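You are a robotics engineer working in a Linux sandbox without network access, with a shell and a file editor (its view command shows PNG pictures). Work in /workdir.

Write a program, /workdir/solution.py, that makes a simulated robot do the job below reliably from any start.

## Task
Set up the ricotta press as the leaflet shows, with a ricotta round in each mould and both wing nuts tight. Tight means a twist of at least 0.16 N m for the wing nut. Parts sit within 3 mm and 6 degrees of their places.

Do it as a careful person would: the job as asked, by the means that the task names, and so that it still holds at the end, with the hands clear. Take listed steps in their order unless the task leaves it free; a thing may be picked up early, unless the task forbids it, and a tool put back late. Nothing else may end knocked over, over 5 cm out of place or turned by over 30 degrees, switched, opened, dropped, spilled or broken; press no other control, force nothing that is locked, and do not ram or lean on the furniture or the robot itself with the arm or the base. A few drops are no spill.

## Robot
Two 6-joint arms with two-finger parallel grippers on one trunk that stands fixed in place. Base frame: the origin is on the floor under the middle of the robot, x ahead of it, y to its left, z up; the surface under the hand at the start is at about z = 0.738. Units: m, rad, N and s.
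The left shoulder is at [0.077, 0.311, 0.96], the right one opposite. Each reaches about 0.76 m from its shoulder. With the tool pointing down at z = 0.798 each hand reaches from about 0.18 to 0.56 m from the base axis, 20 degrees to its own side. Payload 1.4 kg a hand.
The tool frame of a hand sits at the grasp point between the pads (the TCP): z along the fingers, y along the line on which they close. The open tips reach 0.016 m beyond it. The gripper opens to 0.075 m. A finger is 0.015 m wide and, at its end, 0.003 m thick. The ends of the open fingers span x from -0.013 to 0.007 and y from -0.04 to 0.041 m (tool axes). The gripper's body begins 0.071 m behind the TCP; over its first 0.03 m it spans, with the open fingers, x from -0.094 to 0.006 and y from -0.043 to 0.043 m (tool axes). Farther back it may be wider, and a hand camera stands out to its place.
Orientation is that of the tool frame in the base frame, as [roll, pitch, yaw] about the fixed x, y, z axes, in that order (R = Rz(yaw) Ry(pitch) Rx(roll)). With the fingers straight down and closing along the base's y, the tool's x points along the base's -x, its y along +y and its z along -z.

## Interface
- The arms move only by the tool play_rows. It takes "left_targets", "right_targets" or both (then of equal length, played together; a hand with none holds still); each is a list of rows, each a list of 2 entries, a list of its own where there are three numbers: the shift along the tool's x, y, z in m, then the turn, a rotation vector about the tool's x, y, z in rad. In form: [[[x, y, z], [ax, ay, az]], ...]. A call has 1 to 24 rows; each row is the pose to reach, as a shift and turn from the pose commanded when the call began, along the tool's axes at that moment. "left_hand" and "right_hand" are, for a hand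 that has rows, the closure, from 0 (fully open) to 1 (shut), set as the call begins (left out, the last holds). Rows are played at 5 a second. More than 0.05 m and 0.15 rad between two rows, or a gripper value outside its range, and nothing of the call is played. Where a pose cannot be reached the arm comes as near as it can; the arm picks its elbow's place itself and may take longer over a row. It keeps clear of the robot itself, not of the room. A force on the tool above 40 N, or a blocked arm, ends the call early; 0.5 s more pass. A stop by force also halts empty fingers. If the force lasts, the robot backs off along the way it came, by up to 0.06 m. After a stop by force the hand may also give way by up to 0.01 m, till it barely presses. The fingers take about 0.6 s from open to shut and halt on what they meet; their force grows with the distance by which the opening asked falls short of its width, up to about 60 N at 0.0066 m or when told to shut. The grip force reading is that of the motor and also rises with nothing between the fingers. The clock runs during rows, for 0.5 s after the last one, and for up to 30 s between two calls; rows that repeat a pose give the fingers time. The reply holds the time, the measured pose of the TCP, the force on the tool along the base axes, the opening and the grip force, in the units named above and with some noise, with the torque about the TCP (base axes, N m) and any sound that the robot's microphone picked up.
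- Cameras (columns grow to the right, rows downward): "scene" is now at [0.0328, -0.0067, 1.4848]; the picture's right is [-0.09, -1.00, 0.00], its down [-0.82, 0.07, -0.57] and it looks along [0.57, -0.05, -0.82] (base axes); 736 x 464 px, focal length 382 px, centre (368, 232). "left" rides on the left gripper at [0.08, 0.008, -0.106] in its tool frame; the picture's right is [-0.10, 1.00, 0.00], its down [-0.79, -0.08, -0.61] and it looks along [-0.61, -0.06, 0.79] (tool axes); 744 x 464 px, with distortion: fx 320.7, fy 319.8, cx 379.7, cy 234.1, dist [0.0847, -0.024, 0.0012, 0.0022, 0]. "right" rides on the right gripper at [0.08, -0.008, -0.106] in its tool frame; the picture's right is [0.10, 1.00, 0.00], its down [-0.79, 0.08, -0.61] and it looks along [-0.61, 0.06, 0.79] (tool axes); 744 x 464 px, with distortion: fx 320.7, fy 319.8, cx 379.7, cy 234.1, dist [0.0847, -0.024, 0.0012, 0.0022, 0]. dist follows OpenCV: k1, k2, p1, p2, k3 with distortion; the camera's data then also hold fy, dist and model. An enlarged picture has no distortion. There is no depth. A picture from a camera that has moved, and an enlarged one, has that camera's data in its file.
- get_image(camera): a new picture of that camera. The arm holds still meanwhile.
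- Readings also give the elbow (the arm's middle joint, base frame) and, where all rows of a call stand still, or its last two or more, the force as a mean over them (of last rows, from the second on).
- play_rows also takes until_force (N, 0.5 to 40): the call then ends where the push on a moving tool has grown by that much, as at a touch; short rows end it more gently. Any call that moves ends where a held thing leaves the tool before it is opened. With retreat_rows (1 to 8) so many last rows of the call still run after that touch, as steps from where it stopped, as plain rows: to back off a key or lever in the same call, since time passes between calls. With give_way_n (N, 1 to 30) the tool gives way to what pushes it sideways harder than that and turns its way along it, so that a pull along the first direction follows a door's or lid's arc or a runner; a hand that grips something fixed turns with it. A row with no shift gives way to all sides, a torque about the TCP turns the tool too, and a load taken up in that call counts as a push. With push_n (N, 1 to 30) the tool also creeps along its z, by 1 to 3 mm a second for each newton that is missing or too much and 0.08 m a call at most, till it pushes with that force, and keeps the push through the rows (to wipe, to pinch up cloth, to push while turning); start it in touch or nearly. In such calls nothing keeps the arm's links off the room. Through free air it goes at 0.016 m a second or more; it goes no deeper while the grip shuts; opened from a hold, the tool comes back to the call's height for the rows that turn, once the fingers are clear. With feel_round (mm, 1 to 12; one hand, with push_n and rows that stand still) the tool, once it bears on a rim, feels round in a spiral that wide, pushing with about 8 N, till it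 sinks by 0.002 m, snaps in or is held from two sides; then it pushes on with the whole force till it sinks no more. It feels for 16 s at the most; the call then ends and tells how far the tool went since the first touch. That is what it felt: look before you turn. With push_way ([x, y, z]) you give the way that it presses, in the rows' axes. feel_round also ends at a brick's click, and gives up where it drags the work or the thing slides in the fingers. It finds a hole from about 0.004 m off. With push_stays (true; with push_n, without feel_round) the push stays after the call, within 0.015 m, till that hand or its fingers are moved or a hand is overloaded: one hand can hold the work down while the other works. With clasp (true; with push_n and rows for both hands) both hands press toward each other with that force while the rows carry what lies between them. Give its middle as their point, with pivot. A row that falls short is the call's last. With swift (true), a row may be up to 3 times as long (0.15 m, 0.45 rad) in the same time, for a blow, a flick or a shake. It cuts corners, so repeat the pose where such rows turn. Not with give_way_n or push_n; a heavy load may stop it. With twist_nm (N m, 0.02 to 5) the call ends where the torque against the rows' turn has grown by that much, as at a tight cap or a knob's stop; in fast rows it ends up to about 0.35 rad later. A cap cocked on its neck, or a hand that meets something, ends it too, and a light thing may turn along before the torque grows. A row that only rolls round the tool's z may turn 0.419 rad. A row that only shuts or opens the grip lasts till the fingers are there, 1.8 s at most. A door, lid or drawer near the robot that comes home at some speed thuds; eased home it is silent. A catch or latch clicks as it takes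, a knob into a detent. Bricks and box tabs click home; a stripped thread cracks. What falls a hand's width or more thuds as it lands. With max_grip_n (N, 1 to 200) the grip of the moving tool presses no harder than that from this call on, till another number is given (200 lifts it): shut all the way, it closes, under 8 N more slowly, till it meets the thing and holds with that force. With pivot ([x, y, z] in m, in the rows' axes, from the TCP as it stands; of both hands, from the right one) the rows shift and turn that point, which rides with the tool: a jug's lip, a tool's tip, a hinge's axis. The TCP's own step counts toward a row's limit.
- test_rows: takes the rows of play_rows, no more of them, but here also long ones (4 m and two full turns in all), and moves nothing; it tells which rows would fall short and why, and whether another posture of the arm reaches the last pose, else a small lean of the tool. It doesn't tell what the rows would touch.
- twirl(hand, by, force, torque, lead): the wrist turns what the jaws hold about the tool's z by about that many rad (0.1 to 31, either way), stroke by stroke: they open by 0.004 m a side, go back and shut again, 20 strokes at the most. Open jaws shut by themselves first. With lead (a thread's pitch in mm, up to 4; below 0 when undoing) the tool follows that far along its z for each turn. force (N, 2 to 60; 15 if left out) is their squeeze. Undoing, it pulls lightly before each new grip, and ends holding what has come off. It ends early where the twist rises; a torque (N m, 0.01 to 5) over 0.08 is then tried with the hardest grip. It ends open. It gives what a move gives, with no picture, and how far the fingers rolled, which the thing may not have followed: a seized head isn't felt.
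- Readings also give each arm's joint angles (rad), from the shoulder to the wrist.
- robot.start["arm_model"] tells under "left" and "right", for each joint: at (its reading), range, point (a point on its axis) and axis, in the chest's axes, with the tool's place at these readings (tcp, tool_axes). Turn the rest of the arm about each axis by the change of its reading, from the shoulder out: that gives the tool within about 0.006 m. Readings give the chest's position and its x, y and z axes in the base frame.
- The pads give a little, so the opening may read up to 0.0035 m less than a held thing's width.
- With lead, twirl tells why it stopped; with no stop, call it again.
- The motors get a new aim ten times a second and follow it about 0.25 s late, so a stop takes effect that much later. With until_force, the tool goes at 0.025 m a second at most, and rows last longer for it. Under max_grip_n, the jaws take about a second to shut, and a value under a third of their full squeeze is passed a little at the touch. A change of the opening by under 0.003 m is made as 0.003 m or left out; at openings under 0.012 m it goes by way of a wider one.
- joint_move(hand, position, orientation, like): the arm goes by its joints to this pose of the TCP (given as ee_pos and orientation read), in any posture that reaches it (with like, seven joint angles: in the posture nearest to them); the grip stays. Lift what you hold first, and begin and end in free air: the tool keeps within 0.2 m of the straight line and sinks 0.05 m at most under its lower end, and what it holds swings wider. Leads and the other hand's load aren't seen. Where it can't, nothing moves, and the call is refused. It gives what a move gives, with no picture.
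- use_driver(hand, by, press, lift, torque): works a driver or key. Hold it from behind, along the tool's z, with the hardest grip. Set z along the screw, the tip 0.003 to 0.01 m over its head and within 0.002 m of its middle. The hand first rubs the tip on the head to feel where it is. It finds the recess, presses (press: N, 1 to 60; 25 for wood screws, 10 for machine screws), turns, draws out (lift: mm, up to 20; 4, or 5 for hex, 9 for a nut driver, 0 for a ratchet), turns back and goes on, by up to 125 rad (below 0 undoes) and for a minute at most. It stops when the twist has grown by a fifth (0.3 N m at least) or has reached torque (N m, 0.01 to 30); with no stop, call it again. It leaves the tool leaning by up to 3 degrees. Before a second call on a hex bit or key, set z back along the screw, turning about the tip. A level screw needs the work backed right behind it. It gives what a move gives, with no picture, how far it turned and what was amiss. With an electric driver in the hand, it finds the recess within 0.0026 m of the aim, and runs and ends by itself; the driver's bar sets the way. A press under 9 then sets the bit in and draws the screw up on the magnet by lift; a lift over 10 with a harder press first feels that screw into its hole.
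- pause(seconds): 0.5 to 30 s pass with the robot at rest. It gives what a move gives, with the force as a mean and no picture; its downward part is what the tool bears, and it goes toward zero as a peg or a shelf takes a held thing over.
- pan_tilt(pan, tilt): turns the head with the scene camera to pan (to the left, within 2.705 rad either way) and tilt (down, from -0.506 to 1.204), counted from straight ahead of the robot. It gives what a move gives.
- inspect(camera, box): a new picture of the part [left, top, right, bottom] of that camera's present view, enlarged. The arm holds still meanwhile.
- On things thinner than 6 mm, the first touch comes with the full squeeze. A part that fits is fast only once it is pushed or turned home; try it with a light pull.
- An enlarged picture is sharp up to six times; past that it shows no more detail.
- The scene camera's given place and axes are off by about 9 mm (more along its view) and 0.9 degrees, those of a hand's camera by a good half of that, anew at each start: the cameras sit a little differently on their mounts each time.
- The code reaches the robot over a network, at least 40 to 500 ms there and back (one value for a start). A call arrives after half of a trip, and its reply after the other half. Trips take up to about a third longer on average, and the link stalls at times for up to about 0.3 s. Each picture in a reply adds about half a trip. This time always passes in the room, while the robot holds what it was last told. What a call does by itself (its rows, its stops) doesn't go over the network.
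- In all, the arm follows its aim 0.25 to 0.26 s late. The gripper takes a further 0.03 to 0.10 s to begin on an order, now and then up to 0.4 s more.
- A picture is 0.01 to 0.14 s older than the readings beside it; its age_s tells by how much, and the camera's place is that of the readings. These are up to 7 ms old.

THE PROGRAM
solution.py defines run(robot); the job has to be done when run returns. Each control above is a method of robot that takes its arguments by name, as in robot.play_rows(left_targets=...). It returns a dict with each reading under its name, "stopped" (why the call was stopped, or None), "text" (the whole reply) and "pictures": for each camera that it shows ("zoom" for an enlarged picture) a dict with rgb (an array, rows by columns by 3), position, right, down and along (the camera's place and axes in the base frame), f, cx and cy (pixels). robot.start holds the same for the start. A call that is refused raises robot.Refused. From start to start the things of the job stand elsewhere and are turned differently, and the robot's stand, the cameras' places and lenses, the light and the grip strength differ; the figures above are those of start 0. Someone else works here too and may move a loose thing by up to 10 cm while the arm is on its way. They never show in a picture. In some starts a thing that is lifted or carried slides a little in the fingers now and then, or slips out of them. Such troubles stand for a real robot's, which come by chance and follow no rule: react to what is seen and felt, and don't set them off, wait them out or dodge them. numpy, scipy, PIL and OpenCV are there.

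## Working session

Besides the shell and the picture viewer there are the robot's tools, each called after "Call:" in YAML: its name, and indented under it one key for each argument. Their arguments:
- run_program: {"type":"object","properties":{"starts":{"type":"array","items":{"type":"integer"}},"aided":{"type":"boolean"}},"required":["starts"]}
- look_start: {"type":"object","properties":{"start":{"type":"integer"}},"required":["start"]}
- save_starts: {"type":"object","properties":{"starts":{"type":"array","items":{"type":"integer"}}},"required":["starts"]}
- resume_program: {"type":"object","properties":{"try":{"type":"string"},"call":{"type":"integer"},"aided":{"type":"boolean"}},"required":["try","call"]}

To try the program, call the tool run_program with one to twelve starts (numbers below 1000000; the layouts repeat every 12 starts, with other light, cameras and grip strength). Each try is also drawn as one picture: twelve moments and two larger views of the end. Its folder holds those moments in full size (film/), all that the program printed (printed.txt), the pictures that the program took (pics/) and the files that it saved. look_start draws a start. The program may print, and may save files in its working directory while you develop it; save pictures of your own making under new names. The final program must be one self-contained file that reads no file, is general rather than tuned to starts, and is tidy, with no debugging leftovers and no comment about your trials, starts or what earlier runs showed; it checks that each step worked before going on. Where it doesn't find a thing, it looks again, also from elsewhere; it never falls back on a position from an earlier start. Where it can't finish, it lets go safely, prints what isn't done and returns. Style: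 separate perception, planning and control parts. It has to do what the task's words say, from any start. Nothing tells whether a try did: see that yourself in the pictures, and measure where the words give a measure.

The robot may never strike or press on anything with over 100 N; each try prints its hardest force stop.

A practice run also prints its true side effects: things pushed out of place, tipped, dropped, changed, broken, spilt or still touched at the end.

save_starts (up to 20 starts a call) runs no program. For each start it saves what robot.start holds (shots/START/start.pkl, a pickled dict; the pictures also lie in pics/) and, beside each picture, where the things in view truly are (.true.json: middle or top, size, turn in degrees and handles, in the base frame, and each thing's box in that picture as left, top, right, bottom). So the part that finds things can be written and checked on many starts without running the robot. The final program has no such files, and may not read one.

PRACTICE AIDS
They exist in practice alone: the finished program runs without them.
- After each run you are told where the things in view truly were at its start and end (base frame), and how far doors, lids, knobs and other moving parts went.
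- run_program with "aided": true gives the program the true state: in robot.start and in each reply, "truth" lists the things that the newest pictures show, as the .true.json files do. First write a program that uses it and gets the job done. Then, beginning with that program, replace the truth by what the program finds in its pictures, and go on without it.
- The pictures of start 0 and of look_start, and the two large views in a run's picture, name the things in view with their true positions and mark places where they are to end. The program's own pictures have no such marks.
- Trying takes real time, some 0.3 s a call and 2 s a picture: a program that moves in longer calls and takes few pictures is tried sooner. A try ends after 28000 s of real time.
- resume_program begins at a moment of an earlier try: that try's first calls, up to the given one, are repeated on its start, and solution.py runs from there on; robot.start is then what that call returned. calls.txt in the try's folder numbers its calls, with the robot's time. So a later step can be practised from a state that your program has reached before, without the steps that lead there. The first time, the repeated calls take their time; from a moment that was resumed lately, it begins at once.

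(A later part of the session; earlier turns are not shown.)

```bash
cd /workdir; ls dev runs; wc -l dev/p*.py; cat solution.py; cat runs/010_start3/dbg.txt
```

```text
dev:
__pycache__
cad.py
core.py
dbg.py
kin0.py
kin1.py
lib0.py
old
p1_geometry.py
p2_arm.py
p3_fit.py
p4_shapes.py
p5_bench.py
p6_hand.py
p7_plan.py
p8_skills.py
sheet.py

runs:
002_start0
004_start0
005_start3
006_start3
007_start5
008_start10
008_start9
009_start0
009_start1
009_start10
009_start11
009_start2
009_start3
009_start4
009_start5
009_start6
009_start7
009_start8
009_start9
010_start3
  185 dev/p1_geometry.py
   72 dev/p2_arm.py
  219 dev/p3_fit.py
   78 dev/p4_shapes.py
  208 dev/p5_bench.py
  237 dev/p6_hand.py
  156 dev/p7_plan.py
   84 dev/p8_skills.py
 1239 total
import sys; sys.path.insert(0,'/workdir/dev')
from dbg import *
def run(robot):
    robot=install(robot)
    try: main(robot)
    except Exception: say(traceback.format_exc());print(traceback.format_exc()[-600:])
    finally: robot.save()
def main(robot):
    link=Link(robot);bench=Bench();plan=Planner(bench)
    W={s:Worker(link,s,bench,plan) for s in SIDES}
    for s,w in W.items():
        w.hand.go([park_pose(s)]);w.hand.settle(park_pose(s),5*MM);say(w.eye.calibrate(),tw(w.eye.correction))
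    S=Surveyor(link,bench);S.survey_press();S.survey_trays();S.survey_parts()
    st=[t for t in robot.start['truth'] if t['name']=='press base'][0]['size'][0]/.24
    say('scale',bench.scale,st,[b.kind for b in bench.loose]);bench.rescale(st,S.eye);bench.scale_doubt=0.005
    w=W['right'];h=w.hand;eye=w.eye
    nut=max([b for b in bench.loose if b.kind=='nut'],key=lambda b:b.place[0])
    end=min(ENDS,key=lambda e:bench.rod(e).place[1]);rod=bench.rod(end)
    g=plan.grasp(h,nut,bench.seat('nut',end),rod.place[2]);say('grasp',np.degrees([g.heading,g.tilt,g.onward]),g.worth)
    g.tilt=0
    say('width',w.take(nut,g),18*st);state(h);say('grasp',tw(h.grasp))
    w.travel(w.tool_over(rod.place+UP*.04,g.onward));state(h)
    v=eye.view_of(box_around(bench.assembly(),.02));say(eye.locate(v,bench.assembly()))
    for gap in (.025,.016,.012,.012):
        say('left',mm(h.settle(w.tool_for(rod.place+UP*gap),.5*MM)));state(h)
        v=eye.view_of(np.vstack([box_around([rod,h.carried()],.004)]));eye.weigh_up_grasp(v,MM);eye.locate(v,[rod]);say('off',mm(h.carried().place-rod.place),truth('nut'))
    for gap in (.008,.005,.003,.001):
        say('left',mm(h.settle(w.tool_for(rod.place+UP*gap),.5*MM,tries=3)),mm(h.carried().place-rod.place))
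    for k in range(6):
        h.nudge(-2*MM*UP);state(h,'down');say('off',mm(h.carried().place-rod.place))
    robot.inspect(camera='right',box=[280,130,480,255]);say(truth('nut'),truth('press'))
    S.view_of(box_around([rod],.03))
    pickle.dump((robot.n,W,S),open('state.pkl','wb'))
Link.__getstate__=lambda s:{'readings':{k:v for k,v in s.readings.items() if k!='pictures'}}
   2 True [-4.1 -0.3  2.4  0.1  0.2  0.3]
   4 True [-3.3  5.   2.2 -0.1  0.1  0.2]
  11 scale 1.0759642714117084 1.0708333333333333 ['mould', 'mould', 'round', 'round', 'bar', 'follower', 'follower', 'spacer', 'spacer', 'nut', 'nut']
  11 grasp [77.9343 15.     29.3321] 0.4611289602072509
  15    fit locate         nut      4 sc 0.64 n 295 cost  2.7 [-21.7  10.8  -6.9] [ 0.9 -2.1  1.3]
  15    fit pinpoint       nut      1 sc 0.65 n  68 cost  0.6 [ 0.1  0.2 -0.5] [-0. -0. -0.]
  18    fit locate         nut      4 sc 0.64 n 415 cost  1.8 [ 1.4  1.9 -0.5] [0.3 1.  0.8]
  18    fit pinpoint       nut      1 sc 0.58 n  92 cost  0.6 [-0.4 -0.3  0.4] [-0.1 -0.1  0.1]
  21    fit locate         nut      4 sc 0.58 n 421 cost  0.3 [-0.7  0.3  0.1] [-0.4 -0.2 -0.3]
  21    fit pinpoint       nut      1 sc 0.55 n  96 cost  3.9 [ 0.2 -0.7  1.3] [ 0.2 -0.1 -0.8]
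  32    fit weigh_up_grasp nut      1 sc 0.61 n 216 cost  3.3 [-0.4 -1.6  2.2] [-0.4 -0.6  2. ]
  32 width 0.0181 19.275
  32  right p [ 413.7 -278.6  783.3] ori [ 2.7  1.4 77.3] strain [15.1  4.9 15.3] [ 0.7 -3.4 -0. ] F [ 0.   0.  -1.1] M [-0.03 -0.03  0.02] op 18.1
  32 grasp [   2.1    0.1   16.6   -2.9 -179.7   -0.3]
  35  right p [422.2 -97.3 993.4] ori [ 0.3 -2.  29.3] strain [0. 0. 0.] [0. 0. 0.] F [-1.7 -0.9 -1. ] M [0.01 0.03 0.  ] op 18.1
  36    fit locate         press    3 sc 0.56 n 477 cost  0.7 [ 7.2 -2.3  3.1] [ 0.1 -0.1 -0.4]
  36 True
  42 left 2.8
  42  right p [431.  -92.2 970.8] ori [ 0.2 -0.8 30. ] strain [0. 0. 0.] [0. 0. 0.] F [-2.2 -1.7 -0.6] M [-0.02 -0.01 -0.03] op 18.1
  43    fit weigh_up_grasp nut      1 sc 0.58 n 254 cost  4.4 [-1.2 -0.6  1.1] [-1.1  2.1 -0.1]
  43    fit locate         rod      1 sc 0.70 n  51 cost  3.4 [-1.1 -2.5  3.9] [-0.4  1.5  0. ]
  43 off [-1.6  0.6 19.9] [('nut', [0.411, -0.087, 0.961], -149.0, 0), ('nut', [0.333, -0.252, 0.758], -102.0, 0)]
  49 left 0.8
  49  right p [433.4 -90.4 963.6] ori [-0. -3. 30.] strain [0. 0. 0.] [0. 0. 0.] F [3.4 1.8 0.3] M [-0.01 -0.01 -0.02] op 18.1
  50    fit weigh_up_grasp nut      1 sc 0.57 n 255 cost  1.0 [-0.6 -0.5  0.5] [-0.4  0.6 -0.1]
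  50    fit locate         rod      1 sc 0.69 n  52 cost  1.3 [-0.6  0.3  1.7] [-0.7  0.9 -0. ]
  50 off [ 0.4 -0.7 15.4] [('nut', [0.413, -0.089, 0.957], -149.0, 1), ('nut', [0.333, -0.252, 0.758], -102.0, 0)]
  56 left 3.9
  56  right p [432.8 -90.2 954.7] ori [ 0.  -2.7 29.8] strain [0. 0. 0.] [0. 0. 0.] F [-1.2 -1.  -2.6] M [ 0.02 -0.02 -0.01] op 18.2
  57    fit weigh_up_grasp nut      1 sc 0.57 n 258 cost  1.0 [ 0.1 -0.4  0.3] [0. 0. 0.]
  57    fit locate         rod      1 sc 0.79 n  39 cost  0.2 [-0.6  0.1 -0. ] [-0.  -0.4 -0. ]
  57 off [ 0.2 -0.5  8.5] [('nut', [0.413, -0.088, 0.95], -150.0, 1), ('nut', [0.333, -0.252, 0.758], -102.0, 0)]
  63 left 0.4
  63  right p [433.5 -89.9 958.6] ori [-0.1 -3.5 29.8] strain [0. 0. 0.] [0. 0. 0.] F [-1.4 -1.2 -1.5] M [0.01 0.   0.  ] op 18.2
  64    fit weigh_up_grasp nut      1 sc 0.58 n 255 cost  1.2 [-0.   0.5 -0. ] [-0.1  0.1 -0. ]
  64    fit locate         rod      1 sc 0.74 n  52 cost  1.1 [ 0.1  1.5 -2.5] [ 0.2 -0.6 -0. ]
  64 off [ 0.4 -1.  14.7] [('nut', [0.413, -0.088, 0.954], -150.0, 0), ('nut', [0.333, -0.252, 0.758], -102.0, 0)]
  67 left 1.2 [-0.5 -0.3  7. ]
  70 left 3.9 [-0.2  0.1  8.9]
  72 left 0.5 [0.2 0.1 2.6]
  74 left 0.4 [ 0.  -0.3  0.9]
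  75 down right p [433.5 -90.5 947.2] ori [ 0.2 -3.5 29.7] strain [-0.4 -0.4 -2. ] [-0.1  0.1 -0. ] F [1.4 1.  1. ] M [-0.01  0.01  0.05] op 18.2
  75 off [ 0.2 -0.   0.9]
  76 down right p [433.3 -90.7 946.4] ori [ 0.  -3.5 29.8] strain [-0.4 -0.4 -3.2] [ 0.1  0.1 -0.1] F [1.7 1.3 0.9] M [-0.02  0.06  0.  ] op 18.2
  76 off [ 0.  -0.3  0.1]
  77 down right p [432.7 -91.1 944.3] ori [ 0.  -3.1 29.7] strain [-0.   0.  -3.1] [ 0.2 -0.2  0. ] F [1.9 1.1 1. ] M [-0.02 -0.01 -0.01] op 18.2
  77 off [-0.7 -0.8 -2. ]
  78 down right p [432.8 -91.1 942.5] ori [ 0.  -3.1 29.7] strain [-0.3 -0.1 -3.2] [ 0.2 -0.2  0. ] F [1.1 0.5 0.2] M [-0.03  0.05 -0.06] op 18.1
  78 off [-0.6 -0.8 -3.8]
  79 down right p [432.8 -91.6 940.9] ori [ 0.  -3.1 29.7] strain [-0.5  0.3 -3.6] [ 0.2 -0.2  0. ] F [4.9 2.8 2.4] M [-0.02  0.01  0.  ] op 18.1
  79 off [-0.6 -1.3 -5.4]
  80 down right p [432.6 -91.3 940.7] ori [ 0.  -3.1 29.7] strain [-0.5 -0.2 -5.4] [ 0.2 -0.2  0. ] F [3.3 2.4 4.9] M [-0.05  0.1  -0.04] op 18.1
  80 off [-0.8 -1.  -5.6]
  81 [('nut', [0.411, -0.089, 0.934], -149.0, 0), ('nut', [0.333, -0.252, 0.758], -102.0, 0)] [('press', [0.453, 0.01, 0.836], 71.0, 0)]
```

```bash
cd /workdir/dev; cat p1_geometry.py p2_arm.py p3_fit.py
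```

```text
import cv2
import numpy as np
from scipy.spatial import ConvexHull
from scipy.spatial.transform import Rotation

# ----------------------------------------------------------------------------
# Geometry.  Poses are 4 x 4 matrices; lengths are in metres, angles in radians.
# ----------------------------------------------------------------------------
MM = 0.001
DEG = np.pi / 180
UP = np.array([0.0, 0.0, 1.0])


def rigid(rotation=None, shift=(0, 0, 0)):
    pose = np.eye(4)
    if rotation is not None:
        pose[:3, :3] = rotation
    pose[:3, 3] = shift
    return pose


def shifted(x=0.0, y=0.0, z=0.0):
    return rigid(None, (x, y, z))


def turned(axis, angle):
    """A turn about the x (0), y (1) or z (2) axis."""
    i, j = (axis + 1) % 3, (axis + 2) % 3
    pose = np.eye(4)
    pose[i, i] = pose[j, j] = np.cos(angle)
    pose[j, i] = np.sin(angle)
    pose[i, j] = -pose[j, i]
    return pose


def upright(place, yaw=0.0):
    return shifted(*place) @ turned(2, yaw)


def inverse(pose):
    return rigid(pose[:3, :3].T, -pose[:3, :3].T @ pose[:3, 3])


def apply(pose, points):
    return np.asarray(points, float) @ pose[:3, :3].T + pose[:3, 3]


def from_twist(twist):
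    """The pose for six numbers: a shift, then a rotation vector."""
    return rigid(Rotation.from_rotvec(twist[3:]).as_matrix(), twist[:3])


def to_twist(pose):
    return np.concatenate([pose[:3, 3], Rotation.from_matrix(pose[:3, :3]).as_rotvec()])


def yaw_of(pose):
    return np.arctan2(pose[1, 0], pose[0, 0])


def lean_of(pose):
    return np.arccos(np.clip(pose[2, 2], -1, 1))


def wrapped(angle, period=2 * np.pi):
    return (angle + period / 2) % period - period / 2


def norm(vector):
    return float(np.linalg.norm(vector))


class Tube:
    """A solid cylinder along z, with an optional bore."""

    def __init__(self, radius, low, high, bore=0.0, x=0.0):
        self.radius, self.low, self.high, self.bore, self.x = radius, low, high, bore, x

    def depth_along(self, points, rays):
        """The share of each ray (point + t * ray, t in 0..1) that runs inside."""
        px, py, dx, dy = points[:, 0] - self.x, points[:, 1], rays[:, 0], rays[:, 1]
        dz = np.where(np.abs(rays[:, 2]) < 1e-9, 1e-9, rays[:, 2])
        ta, tb = (self.low - points[:, 2]) / dz, (self.high - points[:, 2]) / dz
        first, last = np.maximum(np.minimum(ta, tb), 0), np.minimum(np.maximum(ta, tb), 1)
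        a, b = dx * dx + dy * dy + 1e-14, px * dx + py * dy

        def within(radius):
            root = np.sqrt(np.maximum(b * b - a * (px * px + py * py - radius ** 2), 0))
            return np.maximum(np.minimum((root - b) / a, last) - np.maximum((-root - b) / a, first), 0)

        return within(self.radius) - (within(self.bore) if self.bore else 0)

    def distance(self, points):
        out = np.hypot(points[:, 0] - self.x, points[:, 1]) - self.radius
        over = np.maximum(self.low - points[:, 2], points[:, 2] - self.high)
        return np.minimum(np.maximum(out, over), 0) + np.hypot(np.maximum(out, 0), np.maximum(over, 0))


class Convex:
    """A solid bounded by planes: normal . p <= offset."""

    def __init__(self, normals, offsets):
        lengths = np.linalg.norm(normals, axis=1)
        self.normals = np.asarray(normals, float) / lengths[:, None]
        self.offsets = np.asarray(offsets, float) / lengths

    def depth_along(self, points, rays):
        slack, rate = self.offsets - points @ self.normals.T, rays @ self.normals.T
        t = slack / np.where(np.abs(rate) < 1e-12, 1e-12, rate)
        first = np.where(rate <= -1e-12, t, 0).max(axis=1, initial=0)
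        last = np.where(rate > -1e-12, t, 1).min(axis=1, initial=1)
        return np.maximum(last - first, 0)

    def distance(self, points):
        beyond = points @ self.normals.T - self.offsets
        return np.minimum(beyond.max(axis=1), 0) + np.linalg.norm(np.maximum(beyond, 0), axis=1)


def block(low, high):
    return Convex(np.vstack([np.eye(3), -np.eye(3)]), np.concatenate([high, -np.asarray(low, float)]))


class Shape:
    """The edges by which a thing is seen, and the solids by which it hides or blocks.

    circles: (x, z, radius), level; walls: (x, radius, low, high), upright
    cylinders whose silhouettes show; lines: polylines of corner points.
    """

    def __init__(self, circles=(), walls=(), lines=(), solids=()):
        self.circles, self.walls, self.solids = circles, walls, solids
        self.segments = [(np.array(a, float), np.array(b, float))
                         for line in lines for a, b in zip(line, line[1:])]

    def outline(self, eye, step):
        """Points and unit tangents along the edges, as seen from eye."""
        points, tangents, segments = [], [], list(self.segments)
        for x, z, radius in self.circles:
            angles = np.linspace(0, 2 * np.pi, max(12, int(2 * np.pi * radius / step)), endpoint=False)
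            cos, sin, zero = np.cos(angles), np.sin(angles), 0 * angles
            points.append(np.column_stack([x + radius * cos, radius * sin, zero + z]))
            tangents.append(np.column_stack([-sin, cos, zero]))
        for x, radius, low, high in self.walls:
            away = np.hypot(eye[0] - x, eye[1])
            if away > 1.5 * radius:
                for sign in (-1, 1):
                    angle = np.arctan2(eye[1], eye[0] - x) + sign * np.arccos(radius / away)
                    foot = np.array([x + radius * np.cos(angle), radius * np.sin(angle), 0])
                    segments.append((foot + low * UP, foot + high * UP))
        for a, b in segments:
            count = max(1, int(norm(b - a) / step))
            points.append(a + np.outer((np.arange(count) + 0.5) / count, b - a))
            tangents.append(np.tile((b - a) / norm(b - a), (count, 1)))
        if not points:
            return np.zeros((0, 3)), np.zeros((0, 3))
        return np.vstack(points), np.vstack(tangents)


class Body:
    """A shape at a pose."""

    def __init__(self, shape, pose, kind=None):
        self.shape, self.pose, self.kind = shape, pose, kind

    @property
    def place(self):
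        return self.pose[:3, 3]

    def at(self, pose):
        return Body(self.shape, pose, self.kind)

    def hides(self, points, eye):
        back = inverse(self.pose)
        local = apply(back, points)
        rays = apply(back, eye) - local
        lengths = np.linalg.norm(rays, axis=1)
        hidden = np.zeros(len(points), bool)
        for solid in self.shape.solids:
            hidden |= solid.depth_along(local, rays) * lengths > 0.5 * MM
        return hidden

    def distance(self, points):
        local = apply(inverse(self.pose), points)
        return np.min([solid.distance(local) for solid in self.shape.solids], axis=0)

# ----------------------------------------------------------------------------
# The robot: kinematics and the room that a hand takes up
# ----------------------------------------------------------------------------
SIDES = {"left": 1, "right": -1}
UPPER_ARM, FOREARM, FOREARM_BEND = 0.264, np.hypot(0.245, 0.06), np.arctan2(0.06, 0.245)
SHOULDER_OUT, WRIST_DROP, WRIST_IN_TOOL = 0.02, 0.074, np.array([-0.044, 0.0, -0.1663])
JOINT_LOW = np.array([-2.583, -1.536, 0.035, -1.536, 0.035, -2.059])
JOINT_HIGH = np.array([3.019, 2.059, 3.054, 1.536, 3.107, 2.059])
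FINGERS_DOWN = turned(1, np.pi)
FULL_OPENING = 0.075
TIP_REACH = 0.016


def shoulder_of(side):
    return np.array([0.06, 0.3 * SIDES[side], 0.96])


def bearing(side, place):
    """The direction of a place as seen from an arm's shoulder."""
    away = np.asarray(place)[:2] - shoulder_of(side)[:2]
    return np.arctan2(away[1], away[0])


def tool_pose(place, heading, tilt):
    """Fingers down, then tilted to point along heading; the camera trails behind."""
    return upright(place, heading) @ turned(1, -tilt) @ FINGERS_DOWN


def reach_margin(side, tool):
    """How far a tool pose is from the arm's limits, in radians; below 0 it is out of reach."""
    wrist = apply(tool, WRIST_IN_TOOL) - shoulder_of(side)
    swing = np.arctan2(wrist[1], wrist[0])
    hand = turned(2, -swing) @ tool @ FINGERS_DOWN
    pitch, roll = np.arctan2(hand[0, 2], hand[2, 2]), np.arctan2(hand[1, 0], hand[1, 1])
    sway = -np.arcsin(np.clip(hand[1, 2], -1, 1))
    out = np.hypot(wrist[0], wrist[1]) - SHOULDER_OUT + WRIST_DROP * np.sin(pitch)
    up = wrist[2] + WRIST_DROP * np.cos(pitch)
    span = np.hypot(out, up)
    slack = (UPPER_ARM + FOREARM - span - 0.004) * 10
    if slack < 0 or span < 0.2:
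        return min(slack, -0.01)
    lift = np.pi / 2 - np.arctan2(up, out) - np.arccos(
        (UPPER_ARM ** 2 + span ** 2 - FOREARM ** 2) / (2 * UPPER_ARM * span))
    forearm = FOREARM_BEND - np.arctan2(up - UPPER_ARM * np.cos(lift), out - UPPER_ARM * np.sin(lift))
    sign = SIDES[side]
    joints = np.array([-sign * swing, lift, np.pi / 2 + forearm - lift, np.pi / 2 + pitch - forearm,
                       np.pi / 2 + sign * sway, sign * roll])
    return float(min(slack, (joints - JOINT_LOW).min(), (JOINT_HIGH - joints).min()))


def grid(xs, ys, zs):
    return np.stack(np.meshgrid(xs, ys, zs), axis=-1).reshape(-1, 3)


def finger_section(z):
    """A finger at height z of the tool frame: its back edge (x) and its thickness."""
    return (np.interp(z, [-0.058, -0.045, -0.02, 0.002, 0.016], [-0.094, -0.062, -0.037, -0.017, -0.005]),
            np.interp(z, [-0.052, -0.0114, 0.016], [0.024, 0.0077, 0.003]))


def hand_points(opening):
    """Points on the outside of a gripper with its camera, in the tool frame."""
    points = [grid(np.linspace(-0.094, 0.006, 9), np.linspace(-0.043, 0.043, 8), [-0.071, -0.1]),
              grid(np.linspace(-0.08, -0.008, 4), np.linspace(-0.036, 0.036, 4), [-0.13, -0.16, -0.2]),
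              grid(np.linspace(0.0, 0.07, 7), [-0.012, 0.012], [-0.116]),
              grid([0.068, 0.086, 0.104], [-0.024, -0.008, 0.008, 0.024], [-0.098, -0.13])]
    for z in np.linspace(-0.07, TIP_REACH, 10):
        back, thick = finger_section(z)
        across = opening / 2 + np.array([0, thick])
        points.append(grid(np.linspace(back, 0.006, int((0.006 - back) / 0.011) + 2), [*across, *-across], [z]))
    return np.vstack(points)

# ----------------------------------------------------------------------------
# Perception: fitting shapes to the edges in pictures
# ----------------------------------------------------------------------------
class View:
    """An undistorted picture with its camera.  The pose's axes are right, down, along."""

    def __init__(self, picture):
        self.rgb = np.asarray(picture["rgb"])[:, :, :3]
        self.focal = float(picture["f"])
        self.centre = np.array([picture["cx"], picture["cy"]], float)
        self.size = np.array(self.rgb.shape[1::-1])
        axes = np.column_stack([picture["right"], picture["down"], picture["along"]])
        self.pose = rigid(Rotation.from_matrix(axes).as_matrix(), picture["position"])
        self.screens = []
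        self._slopes = None

    @property
    def eye(self):
        return self.pose[:3, 3]

    @property
    def slopes(self):
        """Colour gradients along columns and rows, with the exposure evened out."""
        if self._slopes is None:
            image = self.rgb.astype(np.float32)
            image = cv2.GaussianBlur(22 * np.sqrt(image * (100 / (image.mean() + 1)) + 12), (0, 0), 0.9)
            self._slopes = [cv2.Sobel(image, -1, *order, ksize=3) / 8 for order in ((1, 0), (0, 1))]
        return self._slopes

    def project(self, points):
        local = apply(inverse(self.pose), points)
        return self.centre + self.focal * local[..., :2] / np.maximum(local[..., 2:], 1e-3)

    def shows(self, pixels, border=2):
        return np.all((pixels > border) & (pixels < self.size - 1 - border), axis=-1)

    def on_level(self, pixels, height):
        """Where the rays through these pixels meet a level plane."""
        flat = (np.atleast_2d(pixels) - self.centre) / self.focal
        rays = np.column_stack([flat, np.ones(len(flat))]) @ self.pose[:3, :3].T
        return self.eye + rays * ((height - self.eye[2]) / rays[:, 2:])

    def from_above(self, middle, half, cell=MM):
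        """A square around middle as seen from straight above, true to scale on that level."""
        count = int(2 * half / cell)
        centre = (count - 1) / 2
        corners = np.array([[0, 0], [count, 0], [count, count], [0, count]], np.float32)
        points = np.asarray(middle) + np.column_stack([(centre - corners[:, ::-1]) * cell, np.zeros(4)])
        warp = cv2.getPerspectiveTransform(self.project(points).astype(np.float32), corners)
        return View({"rgb": cv2.warpPerspective(self.rgb, warp, (count, count), borderMode=cv2.BORDER_REPLICATE),
                     "f": 1 / cell, "cx": centre, "cy": centre, "position": middle + UP,
                     "right": [0, -1, 0], "down": [-1, 0, 0], "along": [0, 0, -1]})

    def colours(self, points):
        pixels = self.project(points)
        x, y = np.round(pixels[self.shows(pixels)]).astype(int).T
        return self.rgb[y, x].astype(float)

    def outline(self, bodies, others=(), spacing=7):
        """The visible edge points of the bodies, their pixels and their normals in the picture."""
        points, tangents = [], []
        for body in bodies:
            eye = apply(inverse(body.pose), self.eye)
            p, t = body.shape.outline(eye, spacing * norm(eye) / self.focal)
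            points.append(apply(body.pose, p))
            tangents.append(t @ body.pose[:3, :3].T)
        points, tangents = np.vstack(points), np.vstack(tangents)
        keep = self.shows(self.project(points))
        for body in [*bodies, *others, *self.screens]:
            keep[keep] = ~body.hides(points[keep], self.eye)
        points, tangents = points[keep], tangents[keep]
        pixels = self.project(points)
        along = self.project(points + 1e-4 * tangents) - pixels
        along /= np.linalg.norm(along, axis=1, keepdims=True) + 1e-12
        return points, pixels, np.column_stack([-along[:, 1], along[:, 0]])

    def edges_across(self, pixels, normals, reach):
        """Offsets and strengths (0..1) of the edges met along each normal."""
        steps = np.arange(-reach - 1, reach + 2, dtype=np.float32)
        nx, ny = normals[:, :1].astype(np.float32), normals[:, 1:].astype(np.float32)
        x, y = pixels[:, :1].astype(np.float32) + steps * nx, pixels[:, 1:].astype(np.float32) + steps * ny
        gx, gy = (sum(cv2.remap(slope, x - k * ny, y + k * nx, cv2.INTER_LINEAR) for k in (-2, 0, 2)) / 3
                  for slope in self.slopes)
        across = np.linalg.norm(gx * nx[..., None] + gy * ny[..., None], axis=2)
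        along = np.linalg.norm(gy * nx[..., None] - gx * ny[..., None], axis=2)
        before, here, after = across[:, :-2], across[:, 1:-1], across[:, 2:]
        peak = (here > before) & (here >= after)
        offsets = steps[1:-1] + peak * 0.5 * (before - after) / np.minimum(before - 2 * here + after, -1e-6)
        contrast = np.maximum(here - 1.5 * along[:, 1:-1] - 0.7, 0)
        return offsets, peak * contrast / (contrast + 3.5)

    def edge_maps(self, shrink, bins=12):
        """Coarse maps of the edge strength, one for each direction of the normal."""
        gx, gy = self.slopes
        xx, yy, xy = (cv2.GaussianBlur(m.sum(axis=2), (0, 0), 1.0) for m in (gx * gx, gy * gy, gx * gy))
        contrast = np.maximum(np.sqrt(np.hypot(xx - yy, 2 * xy)) - 1.0, 0)
        strength, direction = contrast / (contrast + 4), 0.5 * np.arctan2(2 * xy, xx - yy)
        maps = []
        for k in range(bins):
            match = strength * np.exp(-0.5 * (wrapped(direction - k * np.pi / bins, np.pi) / 0.2) ** 2)
            match = cv2.resize(match.astype(np.float32), None, fx=1 / shrink, fy=1 / shrink,
                               interpolation=cv2.INTER_AREA)
            maps.append(cv2.GaussianBlur(match, (0, 0), 0.7))
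        return maps


class Fit:
    """A rigid motion that lays bodies onto their edges; score is their mean support, 0..1."""

    def __init__(self, motion, score=0.0, count=0, cost=0.0):
        self.motion, self.score, self.count, self.cost = motion, score, count, cost

    @property
    def merit(self):
        return self.score - 0.002 * self.cost


def pixel_rates(view, points, frame):
    """How each point's pixel moves with the six numbers of a twist in frame: (n, 2, 6)."""
    local = apply(inverse(view.pose), points)
    axes = (view.pose[:3, :3].T @ frame[:3, :3]).T
    arms = (points - frame[:3, 3]) @ view.pose[:3, :3]
    moves = np.stack([np.broadcast_to(a, arms.shape) for a in axes] + [np.cross(a, arms) for a in axes], axis=2)
    depth = local[:, 2, None, None]
    return view.focal * (moves[:, :2] - moves[:, 2:] * local[:, :2, None] / depth) / depth


def refine(views, bodies, frame, spread, others=(), twist=np.zeros(6), blurs=(6, 3, 1.5, 1)):
    """Move the bodies as one until their outline lies on the pictures' edges.

    The motion is a twist in frame; spread is what is expected of its six numbers.
    """
    twist, spread = np.array(twist, float), np.asarray(spread, float)
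    for blur in blurs:
        motion = frame @ from_twist(twist) @ inverse(frame)
        moved = [body.at(motion @ body.pose) for body in bodies]
        rates, offsets, strengths = [], [], []
        for view in views:
            points, pixels, normals = view.outline(moved, others)
            if len(points):
                rates.append(np.einsum("ni,nij->nj", normals, pixel_rates(view, points, motion @ frame)))
                found = view.edges_across(pixels, normals, int(2.5 * blur) + 2)
                offsets.append(found[0])
                strengths.append(found[1])
        if sum(map(len, rates)) < 10:
            return Fit(motion)
        rates, offsets, strengths = np.vstack(rates) * spread, np.vstack(offsets), np.vstack(strengths)
        trust = min(1.0, 60 / len(rates)) / (0.25 + 0.1 * blur ** 2)
        step = np.zeros(6)
        for _ in range(6):
            support = strengths * np.exp(-0.5 * ((offsets - (rates @ step)[:, None]) / blur) ** 2)
            shares = support ** 2 / ((support ** 2).sum(axis=1, keepdims=True) + 0.03)
            step = np.linalg.solve(trust * rates.T @ (rates * shares.sum(axis=1)[:, None]) + np.eye(6),
                                   trust * rates.T @ (shares * offsets).sum(axis=1) - twist / spread)
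        twist = to_twist(from_twist(twist) @ from_twist(step * spread))
    return Fit(frame @ from_twist(twist) @ inverse(frame), float(support.max(axis=1).mean()), len(rates),
               float(np.sum((twist / spread) ** 2)))


def correlate(maps, pixels, normals, shrink, reach):
    """The mean edge support of an outline for every shift of up to reach cells."""
    bins = np.round(np.arctan2(normals[:, 1], normals[:, 0]) * len(maps) / np.pi).astype(int) % len(maps)
    cells = np.round((pixels + 0.5) / shrink - 0.5).astype(int)
    padded = {k: cv2.copyMakeBorder(maps[k], *[reach + 1] * 4, cv2.BORDER_CONSTANT) for k in set(bins)}
    total = np.zeros((2 * reach + 1,) * 2, np.float32)
    for (x, y), k in zip(cells + 1, bins):
        total += padded[k][y:y + 2 * reach + 1, x:x + 2 * reach + 1]
    return total / max(len(bins), 1)


def peaks_of(scores, count):
    rows, columns = np.nonzero(scores >= cv2.dilate(scores, np.ones((5, 5), np.uint8)))
    order = np.argsort(-scores[rows, columns])[:count]
    return [(float(scores[r, c]), np.array([c, r], float)) for r, c in zip(rows[order], columns[order])]


def search(views, bodies, frame, spread, others=(), turns=(0.0,), tries=5):
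    """Like refine, for a rough guess: first slide the outline over the first picture."""
    view, spread, shrink = views[0], np.asarray(spread, float), 3
    maps, seeds = view.edge_maps(shrink), []
    for turn in turns:
        start = np.array([0, 0, 0, 0, 0, turn])
        motion = frame @ from_twist(start) @ inverse(frame)
        points, pixels, normals = view.outline([body.at(motion @ body.pose) for body in bodies], others)
        if len(points) < 10:
            continue
        rate = pixel_rates(view, points, frame).mean(axis=0) * spread
        scatter = rate @ rate.T + np.eye(2)
        reach = int(min(3.5 * np.sqrt(scatter.diagonal().max()), 300) / shrink) + 1
        for score, cell in peaks_of(correlate(maps, pixels, normals, shrink, reach), tries):
            unlikely = rate.T @ np.linalg.solve(scatter, (cell - reach) * shrink)
            seeds.append((score * np.exp(-0.02 * unlikely @ unlikely), start + unlikely * spread))
    seeds.sort(key=lambda seed: -seed[0])
    fits = [refine(views, bodies, frame, spread, others, twist) for _, twist in seeds[:tries]]
    fits.append(refine(views, bodies, frame, spread, others))
    most = max(fit.count for fit in fits)
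    return max(fits, key=lambda fit: fit.merit * min(1.0, 1.3 * fit.count / max(most, 1)))



def sweep(view, shapes, height, middle, half, yaws, count, shrink=2):
    """Likely places of an upright shape in a square, judged by its level edges at one height."""
    top = view.from_above(middle + height * UP, half)
    maps, reach, found = top.edge_maps(shrink), int(half / MM / shrink), []
    for shape in shapes:
        points, tangents = shape.outline(UP, 4 * MM)
        level = (np.abs(points[:, 2] - height) < 2 * MM) & (np.abs(tangents[:, 2]) < 0.5)
        for yaw in yaws:
            pose = upright(middle, yaw)
            normals = (tangents[level] @ pose[:3, :3].T)[:, :2] * [-1, 1]
            scores = correlate(maps, top.project(apply(pose, points[level])), normals, shrink, reach)
            for score, cell in peaks_of(scores, count):
                place = middle + np.append((reach - cell[::-1]) * shrink * MM, 0)
                found.append((score, Body(shape, upright(place, yaw))))
    best = []
    for _, body in sorted(found, key=lambda entry: -entry[0]):
        if len(best) < count and all(norm(body.place - other.place) > 8 * MM for other in best):
            best.append(body)
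    return best
```

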